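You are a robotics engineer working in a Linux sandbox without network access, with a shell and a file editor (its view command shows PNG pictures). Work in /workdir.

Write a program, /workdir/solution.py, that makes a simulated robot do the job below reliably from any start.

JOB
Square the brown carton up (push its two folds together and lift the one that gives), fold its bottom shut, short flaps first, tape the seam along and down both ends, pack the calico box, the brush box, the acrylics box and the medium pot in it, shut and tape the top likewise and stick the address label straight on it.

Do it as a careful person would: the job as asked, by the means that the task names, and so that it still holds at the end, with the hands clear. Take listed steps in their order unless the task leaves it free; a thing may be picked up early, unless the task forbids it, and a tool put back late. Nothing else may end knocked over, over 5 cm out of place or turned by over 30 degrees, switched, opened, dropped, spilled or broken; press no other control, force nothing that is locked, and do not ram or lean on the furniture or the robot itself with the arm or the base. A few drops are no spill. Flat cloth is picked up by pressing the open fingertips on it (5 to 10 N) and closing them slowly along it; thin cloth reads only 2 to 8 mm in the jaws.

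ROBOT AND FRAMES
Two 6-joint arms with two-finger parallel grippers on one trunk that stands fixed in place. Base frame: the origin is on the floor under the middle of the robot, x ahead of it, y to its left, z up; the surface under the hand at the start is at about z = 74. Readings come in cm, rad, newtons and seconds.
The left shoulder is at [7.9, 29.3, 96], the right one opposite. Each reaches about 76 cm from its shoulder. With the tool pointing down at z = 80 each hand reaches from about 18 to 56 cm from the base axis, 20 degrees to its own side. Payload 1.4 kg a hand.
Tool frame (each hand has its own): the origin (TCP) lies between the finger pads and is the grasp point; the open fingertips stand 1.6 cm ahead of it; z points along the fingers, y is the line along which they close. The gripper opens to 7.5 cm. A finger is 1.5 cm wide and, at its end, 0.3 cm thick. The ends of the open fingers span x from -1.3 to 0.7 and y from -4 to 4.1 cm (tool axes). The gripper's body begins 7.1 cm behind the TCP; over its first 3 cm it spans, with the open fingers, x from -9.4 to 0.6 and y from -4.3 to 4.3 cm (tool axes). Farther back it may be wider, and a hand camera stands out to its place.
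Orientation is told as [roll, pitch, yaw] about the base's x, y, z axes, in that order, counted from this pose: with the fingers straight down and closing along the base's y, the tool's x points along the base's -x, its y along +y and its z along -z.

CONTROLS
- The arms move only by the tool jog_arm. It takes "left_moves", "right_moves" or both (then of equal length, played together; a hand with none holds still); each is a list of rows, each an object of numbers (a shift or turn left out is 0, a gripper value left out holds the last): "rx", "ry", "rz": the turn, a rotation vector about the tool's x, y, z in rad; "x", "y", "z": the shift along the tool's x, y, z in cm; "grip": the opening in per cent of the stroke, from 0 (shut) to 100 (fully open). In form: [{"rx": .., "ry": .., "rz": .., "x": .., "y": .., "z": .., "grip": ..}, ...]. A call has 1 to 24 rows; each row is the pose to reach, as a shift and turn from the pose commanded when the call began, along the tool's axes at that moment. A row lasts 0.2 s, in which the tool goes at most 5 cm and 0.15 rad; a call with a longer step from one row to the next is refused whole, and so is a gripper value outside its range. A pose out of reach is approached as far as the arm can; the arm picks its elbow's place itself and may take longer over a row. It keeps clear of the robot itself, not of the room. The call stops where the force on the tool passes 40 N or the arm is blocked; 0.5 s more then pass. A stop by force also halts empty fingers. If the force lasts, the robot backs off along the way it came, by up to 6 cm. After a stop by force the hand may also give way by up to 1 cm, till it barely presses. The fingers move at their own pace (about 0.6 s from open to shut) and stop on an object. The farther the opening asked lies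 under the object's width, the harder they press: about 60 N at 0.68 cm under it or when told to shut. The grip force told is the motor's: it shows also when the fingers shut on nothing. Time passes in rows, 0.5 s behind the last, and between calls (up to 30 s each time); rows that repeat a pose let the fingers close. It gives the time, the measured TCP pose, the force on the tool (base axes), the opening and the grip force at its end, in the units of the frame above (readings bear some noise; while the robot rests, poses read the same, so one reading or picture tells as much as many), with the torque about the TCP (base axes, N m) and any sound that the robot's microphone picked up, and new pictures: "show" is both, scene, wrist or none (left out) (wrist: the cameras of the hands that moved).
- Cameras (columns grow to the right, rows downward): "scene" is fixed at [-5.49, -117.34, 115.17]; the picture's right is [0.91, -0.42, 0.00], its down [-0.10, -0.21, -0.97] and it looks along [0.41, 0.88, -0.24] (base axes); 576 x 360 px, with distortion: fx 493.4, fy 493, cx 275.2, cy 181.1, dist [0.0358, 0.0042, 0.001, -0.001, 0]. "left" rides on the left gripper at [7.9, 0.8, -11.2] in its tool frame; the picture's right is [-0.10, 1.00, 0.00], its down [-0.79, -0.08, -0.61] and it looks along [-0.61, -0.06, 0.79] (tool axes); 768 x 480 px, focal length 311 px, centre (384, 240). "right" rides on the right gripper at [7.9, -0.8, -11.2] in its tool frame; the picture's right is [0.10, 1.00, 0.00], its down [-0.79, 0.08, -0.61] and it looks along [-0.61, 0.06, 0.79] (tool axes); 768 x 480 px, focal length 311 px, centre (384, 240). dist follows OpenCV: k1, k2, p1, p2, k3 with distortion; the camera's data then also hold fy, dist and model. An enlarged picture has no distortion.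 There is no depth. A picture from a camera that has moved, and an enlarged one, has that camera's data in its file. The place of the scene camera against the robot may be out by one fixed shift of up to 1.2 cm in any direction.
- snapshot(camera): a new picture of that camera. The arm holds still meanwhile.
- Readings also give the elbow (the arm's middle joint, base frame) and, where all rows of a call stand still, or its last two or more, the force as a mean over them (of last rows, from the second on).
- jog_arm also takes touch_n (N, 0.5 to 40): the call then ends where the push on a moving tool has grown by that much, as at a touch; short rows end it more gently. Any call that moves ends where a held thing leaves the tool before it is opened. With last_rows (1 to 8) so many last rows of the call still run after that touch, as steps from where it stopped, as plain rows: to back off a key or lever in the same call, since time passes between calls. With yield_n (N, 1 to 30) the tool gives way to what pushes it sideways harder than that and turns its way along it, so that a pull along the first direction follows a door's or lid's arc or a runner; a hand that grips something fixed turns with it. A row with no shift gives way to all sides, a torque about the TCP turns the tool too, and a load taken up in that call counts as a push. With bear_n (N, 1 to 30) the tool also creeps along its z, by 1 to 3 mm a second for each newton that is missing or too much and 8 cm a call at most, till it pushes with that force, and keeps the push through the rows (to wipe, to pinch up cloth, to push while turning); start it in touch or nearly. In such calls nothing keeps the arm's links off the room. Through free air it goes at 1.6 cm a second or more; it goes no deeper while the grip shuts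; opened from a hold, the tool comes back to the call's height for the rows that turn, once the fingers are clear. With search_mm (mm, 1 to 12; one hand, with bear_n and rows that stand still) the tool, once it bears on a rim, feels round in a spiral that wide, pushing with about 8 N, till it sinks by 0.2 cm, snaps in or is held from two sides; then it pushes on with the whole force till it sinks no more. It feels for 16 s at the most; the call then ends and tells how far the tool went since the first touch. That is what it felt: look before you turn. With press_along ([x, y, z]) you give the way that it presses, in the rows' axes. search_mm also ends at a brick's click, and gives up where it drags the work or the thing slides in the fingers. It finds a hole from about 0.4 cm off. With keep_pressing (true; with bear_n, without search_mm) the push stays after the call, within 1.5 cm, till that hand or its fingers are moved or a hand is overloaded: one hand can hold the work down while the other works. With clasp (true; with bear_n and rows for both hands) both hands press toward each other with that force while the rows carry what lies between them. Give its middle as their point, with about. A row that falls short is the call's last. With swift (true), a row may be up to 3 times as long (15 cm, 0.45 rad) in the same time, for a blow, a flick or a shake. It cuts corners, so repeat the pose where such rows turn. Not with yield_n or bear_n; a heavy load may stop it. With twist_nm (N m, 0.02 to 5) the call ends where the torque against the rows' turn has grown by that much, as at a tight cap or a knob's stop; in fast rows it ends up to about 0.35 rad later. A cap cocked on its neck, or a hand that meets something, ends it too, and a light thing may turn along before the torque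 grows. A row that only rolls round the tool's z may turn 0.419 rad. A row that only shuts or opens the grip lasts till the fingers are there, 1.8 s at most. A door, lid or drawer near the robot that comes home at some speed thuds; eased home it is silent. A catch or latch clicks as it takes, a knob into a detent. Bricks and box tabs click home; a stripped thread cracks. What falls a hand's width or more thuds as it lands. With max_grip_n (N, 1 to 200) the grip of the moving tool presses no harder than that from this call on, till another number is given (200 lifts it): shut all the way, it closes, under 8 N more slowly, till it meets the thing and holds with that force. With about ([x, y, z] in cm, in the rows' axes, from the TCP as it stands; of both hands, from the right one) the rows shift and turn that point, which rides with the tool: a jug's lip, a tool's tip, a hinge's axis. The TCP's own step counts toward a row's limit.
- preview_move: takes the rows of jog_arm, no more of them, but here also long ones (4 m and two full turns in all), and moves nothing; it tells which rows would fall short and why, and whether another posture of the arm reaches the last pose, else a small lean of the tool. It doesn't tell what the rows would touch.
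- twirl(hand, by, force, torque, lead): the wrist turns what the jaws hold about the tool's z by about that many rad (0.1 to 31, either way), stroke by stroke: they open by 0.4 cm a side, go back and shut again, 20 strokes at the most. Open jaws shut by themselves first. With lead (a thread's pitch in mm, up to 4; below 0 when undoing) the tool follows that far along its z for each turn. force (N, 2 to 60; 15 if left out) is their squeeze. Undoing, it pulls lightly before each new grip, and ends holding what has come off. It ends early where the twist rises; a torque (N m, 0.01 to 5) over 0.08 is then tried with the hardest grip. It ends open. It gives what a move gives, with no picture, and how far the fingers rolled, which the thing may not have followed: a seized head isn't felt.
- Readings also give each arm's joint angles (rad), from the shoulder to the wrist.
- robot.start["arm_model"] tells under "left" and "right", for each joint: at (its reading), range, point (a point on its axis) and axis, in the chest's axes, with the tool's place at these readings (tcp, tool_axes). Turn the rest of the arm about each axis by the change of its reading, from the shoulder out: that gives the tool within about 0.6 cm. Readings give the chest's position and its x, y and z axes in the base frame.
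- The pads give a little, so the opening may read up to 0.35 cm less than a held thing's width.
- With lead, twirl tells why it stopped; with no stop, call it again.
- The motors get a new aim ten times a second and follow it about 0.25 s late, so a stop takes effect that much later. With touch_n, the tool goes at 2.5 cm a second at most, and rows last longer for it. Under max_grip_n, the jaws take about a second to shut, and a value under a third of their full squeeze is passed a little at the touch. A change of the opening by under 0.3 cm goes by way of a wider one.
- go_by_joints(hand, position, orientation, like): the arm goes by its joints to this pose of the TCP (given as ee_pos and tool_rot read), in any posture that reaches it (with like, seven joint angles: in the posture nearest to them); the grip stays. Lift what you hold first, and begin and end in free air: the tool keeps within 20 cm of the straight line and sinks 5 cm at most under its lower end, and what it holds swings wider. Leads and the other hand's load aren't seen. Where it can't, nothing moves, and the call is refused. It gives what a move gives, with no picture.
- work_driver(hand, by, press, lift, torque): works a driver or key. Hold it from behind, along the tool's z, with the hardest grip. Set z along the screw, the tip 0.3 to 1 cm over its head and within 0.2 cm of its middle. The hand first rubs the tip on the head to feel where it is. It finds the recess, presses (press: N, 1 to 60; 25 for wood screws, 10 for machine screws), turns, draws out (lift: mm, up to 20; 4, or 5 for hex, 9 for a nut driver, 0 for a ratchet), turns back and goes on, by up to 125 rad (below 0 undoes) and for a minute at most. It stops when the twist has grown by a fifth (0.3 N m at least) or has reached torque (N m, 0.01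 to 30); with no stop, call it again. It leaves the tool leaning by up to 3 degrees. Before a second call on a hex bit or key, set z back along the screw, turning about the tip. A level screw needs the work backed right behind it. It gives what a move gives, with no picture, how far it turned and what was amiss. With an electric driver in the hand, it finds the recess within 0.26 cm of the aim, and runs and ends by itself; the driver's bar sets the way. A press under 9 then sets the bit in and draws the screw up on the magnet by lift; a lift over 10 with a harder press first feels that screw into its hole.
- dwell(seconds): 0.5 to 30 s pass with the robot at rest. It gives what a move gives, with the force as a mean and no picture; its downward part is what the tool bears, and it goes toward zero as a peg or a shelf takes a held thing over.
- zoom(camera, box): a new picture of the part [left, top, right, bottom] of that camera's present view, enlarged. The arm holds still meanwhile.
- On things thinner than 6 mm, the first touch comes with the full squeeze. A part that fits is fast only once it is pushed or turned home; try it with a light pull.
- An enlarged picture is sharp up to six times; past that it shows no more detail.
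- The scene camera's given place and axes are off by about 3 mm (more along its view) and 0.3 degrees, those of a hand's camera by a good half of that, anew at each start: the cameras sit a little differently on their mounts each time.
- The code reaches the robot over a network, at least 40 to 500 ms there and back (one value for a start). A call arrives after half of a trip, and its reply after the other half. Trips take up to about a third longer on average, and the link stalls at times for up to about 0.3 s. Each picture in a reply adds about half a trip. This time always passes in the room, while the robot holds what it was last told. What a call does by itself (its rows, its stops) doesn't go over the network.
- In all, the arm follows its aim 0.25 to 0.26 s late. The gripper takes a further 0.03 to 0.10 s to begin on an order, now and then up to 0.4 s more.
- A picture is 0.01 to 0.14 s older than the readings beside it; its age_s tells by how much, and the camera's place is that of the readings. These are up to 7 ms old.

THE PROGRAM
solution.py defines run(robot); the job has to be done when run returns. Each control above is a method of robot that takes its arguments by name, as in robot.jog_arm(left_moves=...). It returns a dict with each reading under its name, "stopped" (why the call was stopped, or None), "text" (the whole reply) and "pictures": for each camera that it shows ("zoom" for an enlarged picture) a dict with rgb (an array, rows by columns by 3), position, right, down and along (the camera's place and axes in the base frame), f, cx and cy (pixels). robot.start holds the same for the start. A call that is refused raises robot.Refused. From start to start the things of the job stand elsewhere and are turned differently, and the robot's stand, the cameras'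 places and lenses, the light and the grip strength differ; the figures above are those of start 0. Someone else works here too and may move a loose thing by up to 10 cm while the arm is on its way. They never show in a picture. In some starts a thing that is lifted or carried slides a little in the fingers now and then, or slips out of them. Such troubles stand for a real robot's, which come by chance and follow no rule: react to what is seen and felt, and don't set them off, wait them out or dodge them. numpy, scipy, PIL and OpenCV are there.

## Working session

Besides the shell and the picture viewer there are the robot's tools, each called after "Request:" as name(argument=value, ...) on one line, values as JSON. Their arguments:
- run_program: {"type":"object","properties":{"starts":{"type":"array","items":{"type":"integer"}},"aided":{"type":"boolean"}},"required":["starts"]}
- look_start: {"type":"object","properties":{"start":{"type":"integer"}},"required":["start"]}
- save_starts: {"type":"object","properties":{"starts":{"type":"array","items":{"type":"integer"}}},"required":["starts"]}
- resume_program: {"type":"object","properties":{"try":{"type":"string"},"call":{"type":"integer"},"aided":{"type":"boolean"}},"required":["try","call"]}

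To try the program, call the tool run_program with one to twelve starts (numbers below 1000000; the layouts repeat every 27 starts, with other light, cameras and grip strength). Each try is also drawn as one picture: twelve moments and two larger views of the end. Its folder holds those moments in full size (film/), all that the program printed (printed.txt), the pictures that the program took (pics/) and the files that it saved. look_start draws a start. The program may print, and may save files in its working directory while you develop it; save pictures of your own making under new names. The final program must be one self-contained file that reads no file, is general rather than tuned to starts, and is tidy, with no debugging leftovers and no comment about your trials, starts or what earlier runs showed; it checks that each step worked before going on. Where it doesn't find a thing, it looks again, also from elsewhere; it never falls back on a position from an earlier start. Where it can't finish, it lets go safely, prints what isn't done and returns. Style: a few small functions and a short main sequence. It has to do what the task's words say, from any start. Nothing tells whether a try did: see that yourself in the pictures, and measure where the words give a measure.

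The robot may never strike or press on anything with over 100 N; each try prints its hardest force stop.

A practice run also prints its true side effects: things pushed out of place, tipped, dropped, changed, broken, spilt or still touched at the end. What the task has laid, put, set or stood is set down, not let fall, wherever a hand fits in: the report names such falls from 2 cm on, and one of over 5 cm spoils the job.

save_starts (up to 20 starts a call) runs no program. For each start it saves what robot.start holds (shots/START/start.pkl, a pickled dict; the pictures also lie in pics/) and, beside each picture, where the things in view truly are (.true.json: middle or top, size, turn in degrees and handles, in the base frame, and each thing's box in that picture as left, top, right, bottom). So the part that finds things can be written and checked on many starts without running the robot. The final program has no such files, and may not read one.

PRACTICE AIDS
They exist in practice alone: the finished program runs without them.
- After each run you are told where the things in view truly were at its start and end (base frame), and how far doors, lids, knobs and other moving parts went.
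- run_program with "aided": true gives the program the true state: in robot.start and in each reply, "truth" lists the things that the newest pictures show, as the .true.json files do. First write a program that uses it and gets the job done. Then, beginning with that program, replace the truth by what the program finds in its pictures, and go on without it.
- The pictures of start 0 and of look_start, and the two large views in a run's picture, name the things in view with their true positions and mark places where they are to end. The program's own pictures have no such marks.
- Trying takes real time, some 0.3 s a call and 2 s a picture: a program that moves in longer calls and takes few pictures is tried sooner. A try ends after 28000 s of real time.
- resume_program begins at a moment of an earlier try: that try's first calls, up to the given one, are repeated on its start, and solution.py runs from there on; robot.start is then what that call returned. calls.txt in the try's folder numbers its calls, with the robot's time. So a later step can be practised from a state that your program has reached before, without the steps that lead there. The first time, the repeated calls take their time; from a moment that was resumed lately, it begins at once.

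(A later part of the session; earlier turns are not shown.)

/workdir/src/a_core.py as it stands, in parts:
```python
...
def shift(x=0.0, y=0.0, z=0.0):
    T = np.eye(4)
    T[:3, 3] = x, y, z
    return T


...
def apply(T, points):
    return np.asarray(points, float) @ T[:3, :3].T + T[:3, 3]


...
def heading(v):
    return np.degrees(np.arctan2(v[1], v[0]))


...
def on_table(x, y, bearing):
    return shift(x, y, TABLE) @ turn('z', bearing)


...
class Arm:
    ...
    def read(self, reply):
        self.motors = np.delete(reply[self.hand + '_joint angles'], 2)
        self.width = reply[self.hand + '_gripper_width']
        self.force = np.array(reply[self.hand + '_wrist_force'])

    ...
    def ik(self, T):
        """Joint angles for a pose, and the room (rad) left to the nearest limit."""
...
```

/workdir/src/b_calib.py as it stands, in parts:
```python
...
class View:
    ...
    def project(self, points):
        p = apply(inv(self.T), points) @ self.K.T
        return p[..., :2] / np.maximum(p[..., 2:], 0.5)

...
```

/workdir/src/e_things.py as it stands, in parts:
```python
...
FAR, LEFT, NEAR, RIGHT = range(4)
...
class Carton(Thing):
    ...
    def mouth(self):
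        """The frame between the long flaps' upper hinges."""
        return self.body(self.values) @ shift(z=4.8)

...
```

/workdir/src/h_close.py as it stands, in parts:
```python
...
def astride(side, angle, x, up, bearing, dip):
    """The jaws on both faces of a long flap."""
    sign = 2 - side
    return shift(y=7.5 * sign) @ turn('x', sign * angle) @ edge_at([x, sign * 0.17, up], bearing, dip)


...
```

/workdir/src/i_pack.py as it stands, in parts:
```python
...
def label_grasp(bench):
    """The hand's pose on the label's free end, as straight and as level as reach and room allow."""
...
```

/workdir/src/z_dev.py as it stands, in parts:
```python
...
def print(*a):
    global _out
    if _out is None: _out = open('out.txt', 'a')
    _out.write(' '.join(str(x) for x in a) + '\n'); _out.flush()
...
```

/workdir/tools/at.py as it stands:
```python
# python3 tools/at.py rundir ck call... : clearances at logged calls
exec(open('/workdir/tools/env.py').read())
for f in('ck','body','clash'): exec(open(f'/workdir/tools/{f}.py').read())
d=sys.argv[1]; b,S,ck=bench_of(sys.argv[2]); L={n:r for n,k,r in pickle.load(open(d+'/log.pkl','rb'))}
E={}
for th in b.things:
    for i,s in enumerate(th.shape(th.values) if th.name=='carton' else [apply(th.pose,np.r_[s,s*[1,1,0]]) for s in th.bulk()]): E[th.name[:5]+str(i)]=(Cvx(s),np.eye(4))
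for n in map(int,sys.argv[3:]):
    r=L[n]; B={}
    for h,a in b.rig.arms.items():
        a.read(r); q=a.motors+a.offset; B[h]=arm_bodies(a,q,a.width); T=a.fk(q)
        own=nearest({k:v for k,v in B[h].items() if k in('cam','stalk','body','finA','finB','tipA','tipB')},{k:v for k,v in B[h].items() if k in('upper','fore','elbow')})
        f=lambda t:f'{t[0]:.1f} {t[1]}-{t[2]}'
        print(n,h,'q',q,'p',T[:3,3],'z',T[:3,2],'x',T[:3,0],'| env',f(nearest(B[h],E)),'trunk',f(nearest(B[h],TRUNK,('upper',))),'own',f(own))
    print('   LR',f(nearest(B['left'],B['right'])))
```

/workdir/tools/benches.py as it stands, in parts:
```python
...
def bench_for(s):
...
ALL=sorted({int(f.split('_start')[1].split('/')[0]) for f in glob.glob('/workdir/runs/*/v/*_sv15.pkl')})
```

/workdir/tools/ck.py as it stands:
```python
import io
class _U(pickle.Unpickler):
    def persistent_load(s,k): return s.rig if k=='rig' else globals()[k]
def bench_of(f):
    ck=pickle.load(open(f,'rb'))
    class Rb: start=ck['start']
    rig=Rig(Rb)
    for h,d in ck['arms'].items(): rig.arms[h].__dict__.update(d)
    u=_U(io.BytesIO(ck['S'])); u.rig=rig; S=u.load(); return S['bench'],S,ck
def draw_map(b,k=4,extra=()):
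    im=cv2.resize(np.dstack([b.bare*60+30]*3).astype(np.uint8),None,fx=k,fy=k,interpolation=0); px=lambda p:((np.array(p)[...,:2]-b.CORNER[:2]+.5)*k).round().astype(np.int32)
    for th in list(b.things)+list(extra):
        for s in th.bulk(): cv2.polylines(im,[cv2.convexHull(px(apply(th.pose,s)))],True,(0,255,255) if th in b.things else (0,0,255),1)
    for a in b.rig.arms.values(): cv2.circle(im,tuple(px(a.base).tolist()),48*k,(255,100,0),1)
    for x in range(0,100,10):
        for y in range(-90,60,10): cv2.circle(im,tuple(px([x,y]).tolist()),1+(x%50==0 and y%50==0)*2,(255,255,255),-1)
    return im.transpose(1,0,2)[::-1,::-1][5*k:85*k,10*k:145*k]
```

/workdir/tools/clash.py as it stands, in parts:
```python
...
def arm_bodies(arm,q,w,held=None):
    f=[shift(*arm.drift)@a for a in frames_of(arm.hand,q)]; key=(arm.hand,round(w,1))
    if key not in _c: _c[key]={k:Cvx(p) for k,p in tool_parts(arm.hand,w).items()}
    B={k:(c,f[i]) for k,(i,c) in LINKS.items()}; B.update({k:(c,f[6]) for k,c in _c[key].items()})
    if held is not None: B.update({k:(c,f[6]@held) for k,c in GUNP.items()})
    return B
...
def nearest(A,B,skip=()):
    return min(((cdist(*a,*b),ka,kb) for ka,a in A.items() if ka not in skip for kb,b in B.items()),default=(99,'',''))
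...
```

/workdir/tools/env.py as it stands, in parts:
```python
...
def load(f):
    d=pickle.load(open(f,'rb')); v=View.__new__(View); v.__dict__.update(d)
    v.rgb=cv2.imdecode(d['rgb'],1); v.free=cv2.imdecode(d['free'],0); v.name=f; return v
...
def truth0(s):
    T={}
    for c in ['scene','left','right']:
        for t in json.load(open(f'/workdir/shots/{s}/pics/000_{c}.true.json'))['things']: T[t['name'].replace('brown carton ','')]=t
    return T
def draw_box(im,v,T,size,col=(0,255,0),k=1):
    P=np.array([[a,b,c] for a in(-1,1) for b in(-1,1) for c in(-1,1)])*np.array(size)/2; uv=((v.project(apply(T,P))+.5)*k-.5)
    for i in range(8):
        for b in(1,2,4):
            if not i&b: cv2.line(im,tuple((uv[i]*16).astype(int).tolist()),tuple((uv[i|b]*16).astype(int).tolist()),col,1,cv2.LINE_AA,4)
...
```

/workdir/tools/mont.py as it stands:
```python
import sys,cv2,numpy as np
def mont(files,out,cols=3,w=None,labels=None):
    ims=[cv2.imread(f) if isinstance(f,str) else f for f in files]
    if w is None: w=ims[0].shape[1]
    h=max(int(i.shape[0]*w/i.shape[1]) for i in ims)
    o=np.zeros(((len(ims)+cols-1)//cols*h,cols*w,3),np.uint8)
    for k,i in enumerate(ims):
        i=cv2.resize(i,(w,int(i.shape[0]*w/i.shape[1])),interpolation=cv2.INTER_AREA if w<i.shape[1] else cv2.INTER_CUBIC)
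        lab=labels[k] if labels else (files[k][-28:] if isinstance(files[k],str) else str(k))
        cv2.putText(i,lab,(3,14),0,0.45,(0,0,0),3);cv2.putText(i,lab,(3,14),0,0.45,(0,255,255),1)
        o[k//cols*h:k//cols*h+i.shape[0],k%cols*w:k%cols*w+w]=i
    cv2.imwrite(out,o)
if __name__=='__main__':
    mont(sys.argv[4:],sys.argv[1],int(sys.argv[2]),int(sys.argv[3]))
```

View /workdir/runs/093_start10/film.png

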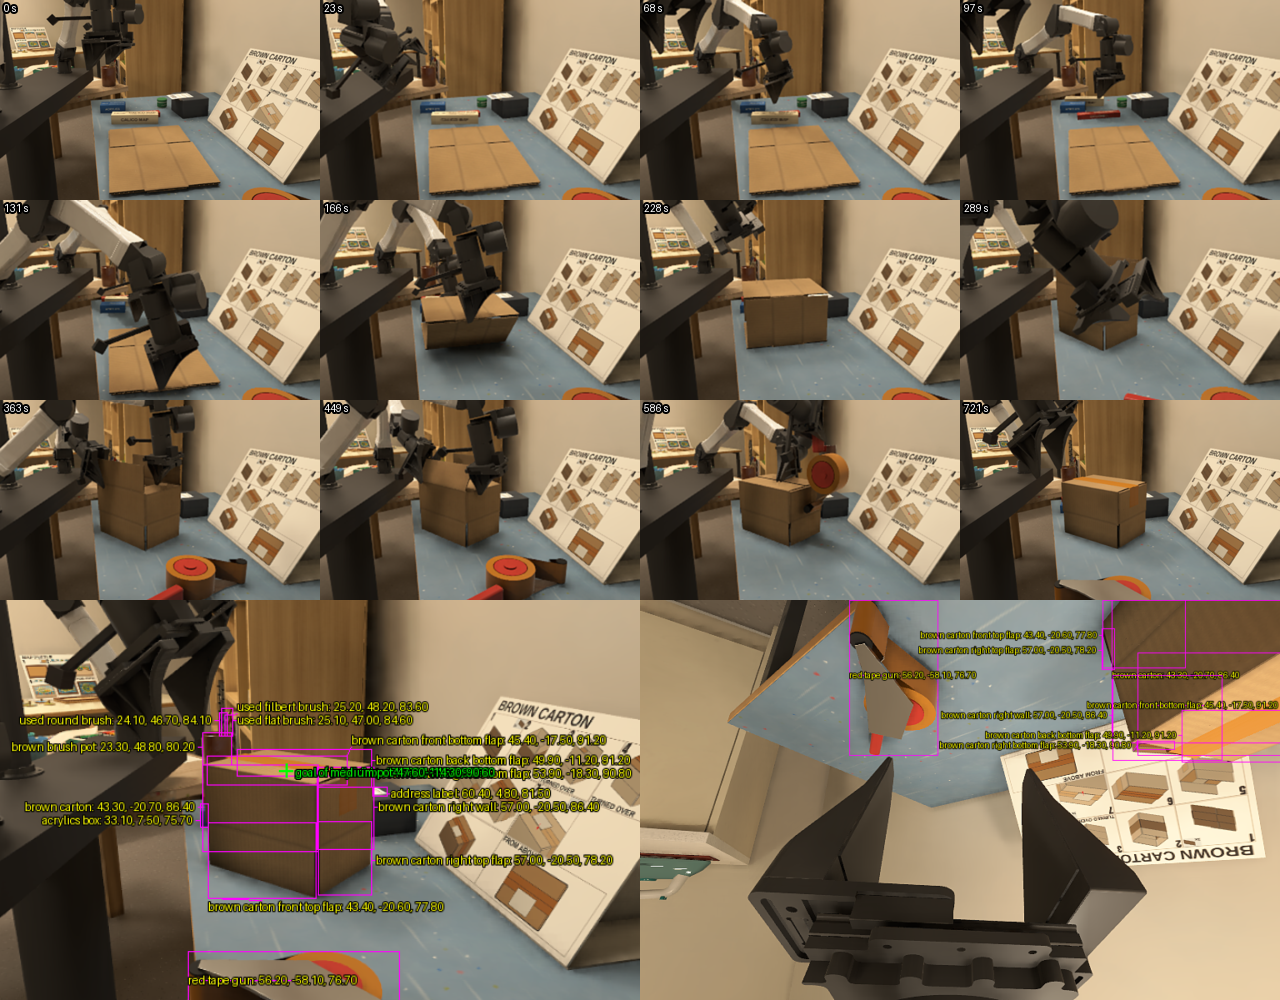

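```bash
cd /workdir && python3 tools/at.py runs/093_start31 runs/093_start31/ck_fold3.pkl 383 396 404 2>&1 | cut -c1-230; python3 tools/at.py runs/093_start31 runs/093_start31/ck_top.pkl 483 484 520 | grep left | cut -c1-230; d=runs/093_start31/v; python3 tools/mont.py tmp/a.png 3 512 $d/48*_pinch_l.jpg $d/48*_peeled_l.jpg $d/504_fstu.jpg $d/521_pinch_l.jpg $d/523_peeled_l.jpg $d/538_fstu.jpg; cat tools/body.py
```

```text
383 left q [ 0.79  0.88  2.27 -1.48  1.37  1.28] p [ 36.56 -10.73  85.22] z [ 0.54 -0.83 -0.1 ] x [-0.82 -0.51 -0.27] | env 0.0 finA-carto10 trunk 7.2 cam-beam own 5.0 stalk-fore
383 right q [0.18 0.91 1.07 1.09 1.53 1.02] p [ 50.78 -17.    83.92] z [ 0.07  0.06 -1.  ] x [-0.67  0.74 -0.  ] | env -0.2 tipA-carto4 trunk 4.2 cam-beam own 4.6 stalk-fore
   LR 4.6 finA-cam
396 left q [ 1.12  0.83  2.18 -1.26  2.3  -1.15] p [39.35 -5.82 85.78] z [ 0.92 -0.37 -0.13] x [ 0.32  0.9  -0.3 ] | env 0.7 tipB-carto4 trunk 4.0 j4-beam own 4.1 stalk-fore
396 right q [0.18 0.7  1.38 0.93 1.54 0.53] p [ 46.54 -19.61  85.31] z [ 0.12  0.05 -0.99] x [-0.94  0.34 -0.1 ] | env 0.0 tipA-carto10 trunk 5.5 finA-beam own 4.7 stalk-fore
   LR 5.0 finA-stalk
404 left q [ 1.12  0.84  2.18 -1.28  2.3  -1.16] p [39.3  -5.84 85.79] z [ 0.92 -0.37 -0.13] x [ 0.32  0.9  -0.29] | env 0.7 tipB-carto4 trunk 3.9 j4-beam own 5.3 stalk-fore
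404 right q [0.18 0.7  1.38 0.93 1.54 0.53] p [ 46.54 -19.61  85.31] z [ 0.12  0.05 -0.99] x [-0.94  0.34 -0.1 ] | env 0.0 tipA-carto10 trunk 5.5 finA-beam own 4.7 stalk-fore
   LR 5.0 fore-upper
483 left q [ 0.29  1.04  1.78 -0.93  1.01  1.45] p [56.19  2.17 81.72] z [ 0.62 -0.74 -0.27] x [-0.76 -0.65  0.05] | env -1.2 tipA-addre0 trunk 4.7 cam-trunk own 5.3 stalk-fore
484 left q [ 0.3   1.05  1.78 -0.91  1.02  1.47] p [56.12  1.88 81.18] z [ 0.61 -0.74 -0.29] x [-0.75 -0.66  0.08] | env -1.4 tipA-addre0 trunk 4.7 cam-trunk own 5.3 stalk-fore
520 left q [ 0.41  0.89  1.71 -0.49  1.43  1.49] p [58.42  0.07 83.1 ] z [ 0.72 -0.47 -0.51] x [-0.55 -0.84  0.01] | env 0.4 tipA-addre0 trunk 4.2 br-trunk own 9.0 stalk-fore
# boxes (frame index, lo, hi) of the arm; frames: 0 J1,1 upper,2 fore,3 J4,4 J5,5 J6,6 tool
def frames_of(hand,q):
    s=1 if hand=='right' else -1; d=np.degrees(q)
    links=[shift(6,-30*s,96)@turn('z',s*d[0]),shift(2)@turn('y',d[1]),shift(z=26.4)@turn('y',d[2]),shift(-6,0,24.5)@turn('y',d[3]),shift(z=7.4)@turn('x',s*(d[4]-90)),turn('z',s*d[5]),shift(4.4,0,16.63)]
    return list(itertools.accumulate(links,np.matmul))
def corners(lo,hi): return np.array([[a,b,c] for a in(lo[0],hi[0]) for b in(lo[1],hi[1]) for c in(lo[2],hi[2])],float)
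def cyl(axis,c,r,a,b):
    o=[]
    for t in np.arange(10)*np.pi/5:
        for e in(a,b):
            p=np.array(c,float); p[axis]=e; p[(axis+1)%3]+=r*np.cos(t); p[(axis+2)%3]+=r*np.sin(t); o.append(p)
    return np.array(o)
def tool_parts(hand,w):
    s=1 if hand=='left' else -1; h=w/2
    tipp=np.r_[corners((-1.0,h,1.7),(0.6,h+.3,1.7)),corners((-2.9,h,-2),(0.6,h+.8,-2))]
    base=np.r_[corners((-2.9,h,-2),(0.6,h+.8,-2)),corners((-9.2,h,-7.1),(0.6,h+2.1,-6.3))]
    return dict(tipA=tipp,tipB=tipp*[1,-1,1],finA=base,finB=base*[1,-1,1],body=corners((-9.4,-4.4,-10),(0.6,4.4,-7.1)),motor=cyl(2,(-4.4,0,0),2.95,-19.5,-10),
      cam=corners((7.1,0.8*s-1.1,-12.9),(9.6,0.8*s+1.1,-10.4)),stalk=corners((-2,0.4*s-.8,-12),(8,0.4*s+.8,-11)))
def parts(hand,q,w):
    f=frames_of(hand,q)
    P=dict(upper=apply(f[1],corners((-3.2,-4,-3),(3.2,4,29.5))),fore=apply(f[2],corners((-8.6,-2.8,2),(-3.4,2.8,22))),elbow=apply(f[2],corners((-8.6,-4,-3),(3,4,6))),
      j4=apply(f[3],cyl(1,(0,0,0),3.1,-3.6,3.6)),j5=apply(f[3],cyl(0,(0,0,7.4),3.1,-9,-3)),br=apply(f[3],corners((-7,-3.5,-1),(0,3.5,5))))
    P.update({k:apply(f[6],v) for k,v in tool_parts(hand,w).items()}); return P
def draw_parts(im,v,P,col=(0,255,0)):
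    for p in P.values(): cv2.polylines(im,[cv2.convexHull(v.project(p).astype(np.int32))],True,col,1,cv2.LINE_AA)
```

View /workdir/tmp/a.png

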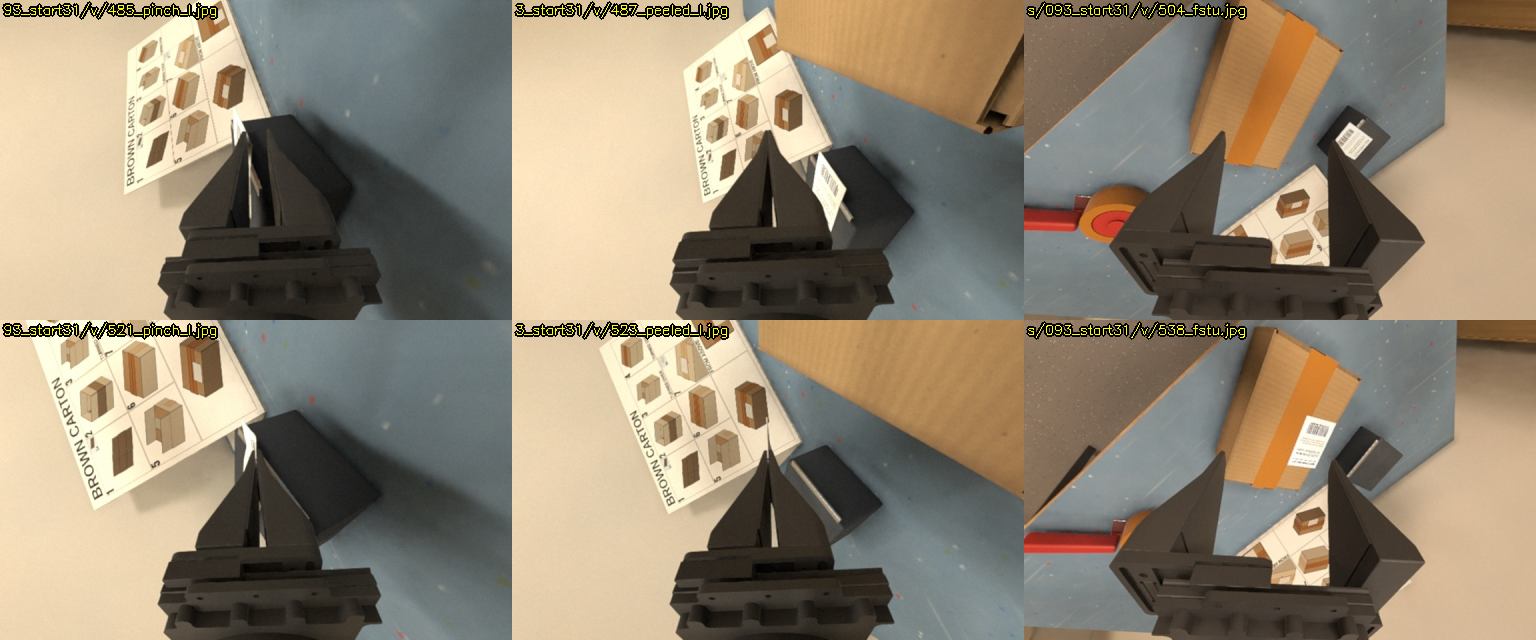

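```bash
cd /workdir && grep -H "left hand.*meet the robot" runs/09[0-2]*/out.txt | cut -c1-150 | head; cat tools/clash.py | head -30; cat tools/benches.py
```

```text
runs/092_start1/out.txt:   [417] !! left hand out of reach: row 16 (row 16: meet the robot's body; short by 0.4 cm and 0.07 rad)
runs/092_start1/out.txt:   [419] !! left hand out of reach: row 1 (row 1: meet the robot's body; short by 1.3 cm and 0.07 rad)
runs/092_start1/out.txt:   [421] !! left hand out of reach: row 1 (row 1: meet the robot's body; short by 1.6 cm and 0.07 rad)
runs/092_start1/out.txt:   [423] !! left hand out of reach: row 1 (row 1: meet the robot's body; short by 1.3 cm and 0.052 rad)
runs/092_start10/out.txt:   [264] !! left hand out of reach: row 24 (row 24: meet the robot's body; short by 2.4 cm and 0.0 rad)
runs/092_start10/out.txt:   [267] !! left hand out of reach: row 1 (row 1: meet the robot's body; short by 3.8 cm and 0.017 rad)
runs/092_start10/out.txt:   [270] !! left hand out of reach: row 1 (row 1: meet the robot's body; short by 1.9 cm and 0.017 rad)
runs/092_start10/out.txt:   [273] !! left hand out of reach: row 1 (row 1: meet the robot's body; short by 1.0 cm and 0.0 rad)
runs/092_start10/out.txt:   [276] !! left hand out of reach: row 1 (row 1: meet the robot's body; short by 2.2 cm and 0.017 rad)
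runs/092_start10/out.txt:   [279] !! left hand out of reach: row 2 (row 2: meet the robot's body; short by 1.1 cm and 0.017 rad)
from scipy.spatial import ConvexHull
class Cvx:
    def __init__(s,P,step=1.2):
        P=np.array(P,float); h=ConvexHull(P); s.eq=np.unique(h.equations.round(4),axis=0); pts=[P[h.vertices]]
        E={}
        for f,e in zip(h.simplices,h.equations):
            for a,b in((0,1),(1,2),(0,2)): E.setdefault(tuple(sorted((f[a],f[b]))),[]).append(e)
        for (a,b),e in E.items():
            if len(e)==2 and abs(e[0][:3]@e[1][:3])>0.999: continue
            n=int(np.linalg.norm(P[a]-P[b])/step); pts.append(np.linspace(P[a],P[b],n+2)[1:-1])
        s.pts=np.concatenate(pts); s.c=P.mean(0); s.r=np.linalg.norm(P-s.c,axis=1).max(); s.P=P
def cdist(A,TA,B,TB,cut=4):
    D=inv(TB)@TA
    d=np.linalg.norm(apply(D,A.c)-B.c)-A.r-B.r
    if d>cut: return d
    d=min((apply(D,A.pts)@B.eq[:,:3].T+B.eq[:,3]).max(1).min(),(apply(inv(D),B.pts)@A.eq[:,:3].T+A.eq[:,3]).max(1).min())
    if 0<d<cut+1:
        a,b=apply(D,A.P)-B.c,B.P-B.c; M=np.r_[np.c_[a.T,-b.T],[np.r_[np.ones(len(a)),np.zeros(len(b))]*1e3],[np.r_[np.zeros(len(a)),np.ones(len(b))]*1e3]]
        d=nnls(M,np.array([0,0,0,1e3,1e3]),maxiter=500)[1]
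    return d
from scipy.optimize import nnls
_c={}
LINKS=dict(upper=(1,corners((-3.2,-4,-3),(3.2,4,29.5))),fore=(2,corners((-8.6,-2.8,2),(-3.4,2.8,22))),elbow=(2,corners((-8.6,-4,-3),(3,4,6))),j4=(3,cyl(1,(0,0,0),3.1,-3.6,3.6)),j5=(3,cyl(0,(0,0,7.4),3.1,-9,-3)),br=(3,corners((-7,-3.5,-1),(0,3.5,5))))
LINKS={k:(i,Cvx(p)) for k,(i,p) in LINKS.items()}
GUNP={k:Cvx(p) for k,p in dict(ghandle=corners((-15.35,-2.8,1),(-3.4,-.6,4.8)),groll=cyl(2,(3.7,1,0),5.3,0,5.8),groller=cyl(2,(14.15,-5.05,0),1.2,0.2,5.3),gplate=np.array([[x,y,z] for x,y in((-3.8,2.8),(-3.8,-2.4),(14,-5.4),(12.5,-2.3)) for z in(0,.3)])).items()}
def arm_bodies(arm,q,w,held=None):
    f=[shift(*arm.drift)@a for a in frames_of(arm.hand,q)]; key=(arm.hand,round(w,1))
    if key not in _c: _c[key]={k:Cvx(p) for k,p in tool_parts(arm.hand,w).items()}
    B={k:(c,f[i]) for k,(i,c) in LINKS.items()}; B.update({k:(c,f[6]) for k,c in _c[key].items()})
    if held is not None: B.update({k:(c,f[6]@held) for k,c in GUNP.items()})
# benches for all surveyed layouts (cached values)
exec(open('/workdir/tools/env.py').read()); exec(open('/workdir/tools/ck.py').read())
def bench_for(s):
    global survey
    d=sorted(glob.glob(f'/workdir/runs/*_start{s}/v/*_sv15.pkl'))[-1].split('/v/')[0]; ck=pickle.load(open(d+'/ck_cal.pkl','rb'))
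    class Rb: start=ck['start']
    rig=Rig(Rb)
    for h,e in ck['arms'].items(): rig.arms[h].__dict__.update(e)
    c=f'/workdir/tmp/bench{s}.pkl'
    if not os.path.exists(c):
        survey=lambda rig:survey_views(d)[0]; b=Bench(rig); pickle.dump(([t.values for t in b.things],b.bare),open(c,'wb'))
    V,bare=pickle.load(open(c,'rb')); b=Bench.__new__(Bench); b.rig,b.carton,b.gun,b.label,b.goods=rig,Carton(),Gun(),Label(),goods(); b.things=[b.carton,b.gun,b.label]+b.goods; b.bare=bare
    for t,v in zip(b.things,V): t.values=v
    b.truth=ck['truth']; return b
ALL=sorted({int(f.split('_start')[1].split('/')[0]) for f in glob.glob('/workdir/runs/*/v/*_sv15.pkl')})
```

```bash
cd /workdir && python3 tools/at.py runs/092_start1 runs/092_start1/ck_fold3.pkl 417 423 2>&1 | grep left | cut -c1-230; cat > tmp/q.py <<'E'
exec(open('tools/benches.py').read())
for f in('body','clash'): exec(open(f'/workdir/tools/{f}.py').read())
np.set_printoptions(precision=1)
b,S,ck=bench_of('runs/093_start31/ck_fold3.pkl'); a=b.rig.left; c=b.carton
for v in ((44.2,-13.8,-45.3),(45.7,-15,-42)):
  c.values[:3]=v
  for dip in (14,19,24):
    print(v,dip,[ (ang,round(nearest(arm_bodies(a,a.ik(c.mouth@astride(LEFT,ang,-7.7,4.8,0,dip))[0],0.3),TRUNK,('upper',))[0],1)) for ang in (65,70,74,77)])
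for s in range(27):
    try: T=truth0(s); t=T['address label']; print(s,t['centre'][:2],t['yaw']+90,end=' | ')
    except Exception as e: print(s,'?',end=' | ')
print()
for s in ALL:
    b=bench_for(s); b.carton.values=np.r_[45.7,-15,-42,90,90,90,90,90,3]; b.things=b.things[:3]; g,be=label_grasp(b); print(s,b.label.values,be,round(np.degrees(np.arcsin(-g[2,2]))),round(heading(g[:3,0])-be),end=' | ')
print(b.truth['label feeder'],b.truth['address label'])
E
python3 tmp/q.py
```

```text
417 left q [ 1.03  0.89  2.25 -1.48  2.04 -1.23] p [39.55 -6.25 85.75] z [ 0.84 -0.53 -0.07] x [ 0.49  0.82 -0.29] | env 0.6 tipB-carto4 trunk 3.9 j4-beam own 5.5 finA-fore
423 left q [ 1.03  0.9   2.25 -1.5   2.04 -1.26] p [39.6  -6.14 85.68] z [ 0.85 -0.53 -0.07] x [ 0.49  0.83 -0.27] | env 0.6 tipB-carto4 trunk 3.9 j4-beam own 5.3 finA-fore
(44.2, -13.8, -45.3) 14 [(65, 4.4), (70, 4.0), (74, 3.8), (77, 3.7)]
(44.2, -13.8, -45.3) 19 [(65, 4.4), (70, 4.0), (74, 3.7), (77, 3.6)]
(44.2, -13.8, -45.3) 24 [(65, 4.6), (70, 4.0), (74, 3.7), (77, 3.6)]
(45.7, -15, -42) 14 [(65, 5.2), (70, 4.9), (74, 4.7), (77, 4.6)]
(45.7, -15, -42) 19 [(65, 5.3), (70, 4.9), (74, 4.7), (77, 4.5)]
(45.7, -15, -42) 24 [(65, np.float64(5.0)), (70, 5.0), (74, 4.7), (77, 4.6)]
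0 [61.5, 11.3] -9.0 | 1 [45.8, 15.9] 33.0 | 2 [48.4, 24.1] 35.0 | 3 [55.5, 13.6] 16.0 | 4 [61.1, 2.8] 33.0 | 5 [55.2, 11.0] 13.0 | 6 [58.1, 16.0] 36.0 | 7 [59.9, 8.4] 13.0 | 8 [56.5, 12.6] 8.0 | 9 [59.9, 12.6] -12.0 | 10 [60.4, 4.8] 20.0 | 11 [52.4, 11.5] 40.0 | 12 [56.1, 21.8] 16.0 | 13 [58.7, 9.2] 25.0 | 14 [53.5, 16.1] -4.0 | 15 [57.5, 22.1] 13.0 | 16 [53.3, 22.9] 19.0 | 17 [55.4, 9.8] 30.0 | 18 [59.9, 23.5] 33.0 | 19 [65.8, -2.6] -50.0 | 20 [59.6, 4.1] 16.0 | 21 [58.5, 6.9] 14.0 | 22 [56.1, 14.8] 16.0 | 23 [52.0, 16.0] 18.0 | 24 [54.6, 11.4] -7.0 | 25 [53.1, 14.5] -8.0 | 26 [55.4, 9.8] 31.0 | 
0 [61.1 11.4 -9.2] 0.0 15 90 | 1 [45.7 15.6 33.1] 0.0 15 90 | 2 [48.4 24.1 34.5] 0.0 15 90 | 3 [55.3 13.7 16.1] 0.0 15 90 | 4 [60.9  2.7 32.6] -70.0 15 -90 | 5 [55.  11.  13.3] -10.0 15 90 | 6 [57.8 16.2 36.3] -30.0 15 90 | 7 [59.8  8.3 12.9] -20.0 15 90 | 8 [56.2 12.6  8. ] 0.0 15 90 | 9 [ 59.8  12.3 -11.7] 0.0 19 90 | 10 [59.9  4.5 20.2] -50.0 15 90 | 11 [52.1 11.5 40.3] -40.0 15 90 | 13 [58.4  9.3 24.8] -40.0 15 90 | 14 [53.1 16.  -4. ] 0.0 19 90 | 15 [57.3 22.  12.7] 0.0 15 90 | 17 [55.1  9.9 29.6] -40.0 15 90 | 18 [59.5 23.3 32.9] 0.0 15 90 | 19 [ 65.4  -2.2 -49.7] 0.0 15 90 | 20 [59.4  4.1 16.2] -50.0 15 90 | 21 [58.2  6.8 13.9] -30.0 15 90 | 23 [51.8 16.1 18.1] 0.0 15 90 | 26 [55.   9.9 31.3] -40.0 15 90 | 31 [60.9  2.8 32.8] -70.0 15 -90 | {'name': 'label feeder', 'centre': [64.3, 4.8, 77.7], 'size': [12.0, 11.8, 7.5], 'yaw': -57.0, 'tilt': 0, 'foot_top_z': [74.0, 81.5]} {'name': 'address label', 'centre': [61.1, 2.8, 81.5], 'size': [6.0, 9.0, 0.0], 'yaw': -57.0, 'tilt': 0, 'foot_top_z': [81.4, 81.6]}
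```

```bash
cd /workdir && grep -H -B1 'pinch -\?[0-9]*\.0 ' runs/*/out.txt | cut -c1-140; python3 - <<'E'
import cv2,glob,sys,pickle
sys.path.insert(0,'tools'); from mont import mont
a=glob.glob('runs/092_start1/v/*pinch_l.jpg')[0]; n=int(a.split('/')[-1][:3])
for m,k,r in pickle.load(open('runs/092_start1/log.pkl','rb')):
    if n-3<=m<=n+1 and 'left_ee_pos' in r: print(m,r['left_gripper_width'],r['left_ee_pos'])
exec(open('tools/env.py').read())
ims=[cv2.imread(a)[120:330,230:560]]
for f in (glob.glob('runs/092_start1/v/5*fadd.pkl')[0],'runs/093_start31/v/480_fadd.pkl','runs/093_start31/v/487_peeled_l.pkl'):
    v=load(f); t=v.truth['address label']; L=on_table(*t['centre'][:2],t['yaw']+90); u=v.project(apply(L,[-2,0,5])).astype(int)
    im=cv2.resize(v.rgb[:,:,::-1],None,fx=4,fy=4,interpolation=cv2.INTER_CUBIC); im=(255*(im/255)**0.55).astype(np.uint8); draw_box(im,v,L@shift(3.8,0,3.75),(11.8,12,7.5),k=4)
    ims.append(im[max(4*(u[1]-60),0):4*(u[1]+60),4*(u[0]-95):4*(u[0]+95)])
mont(ims,'tmp/a.png',2,640)
E
```

```text
runs/075_start0/out.txt-[367] find addres  s0.93 61.7,11.1,-9.1  err .2,-.2,-.1 
runs/075_start0/out.txt:[373] pinch 0.0 l d.3,0,.3 F-1,-1,0 | C.1,0 y1 W87 F 90 90 90 90
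--
runs/092_start1/out.txt-[503] find addres  s0.92 46.0,15.7,32.2  err .2,-.2,-.8 
runs/092_start1/out.txt:[507] pinch 0.0 l d-.5,.5,.5 F-1,-1,-2 | t90  W92 F ? 90 90 90
--
runs/093_start31/out.txt-[480] find addres  s0.92 61.2,2.4,32.8  err .1,-.4,-.2 
runs/093_start31/out.txt:[484] pinch -80.0 l d-1.1,-.6,-.6 F8,1,-3 | t90  W89 F 90 90 90 90
--
runs/093_start31/out.txt-[513] find addres  s0.92 62.0,2.0,36.7  err -.2,.1,-.3 
runs/093_start31/out.txt:[520] pinch -70.0 l d.6,-.1,1.0 F-2,-0,1 | C-.1,.3 y-0 W89 F 90 90 90 ?
505 3.01 [38.96, 11.8, 80.94]
506 3.01 [43.07, 14.76, 80.65]
507 0.06 [43.16, 14.82, 81.24]
509 0.06 [35.26, 9.79, 89.24]
```

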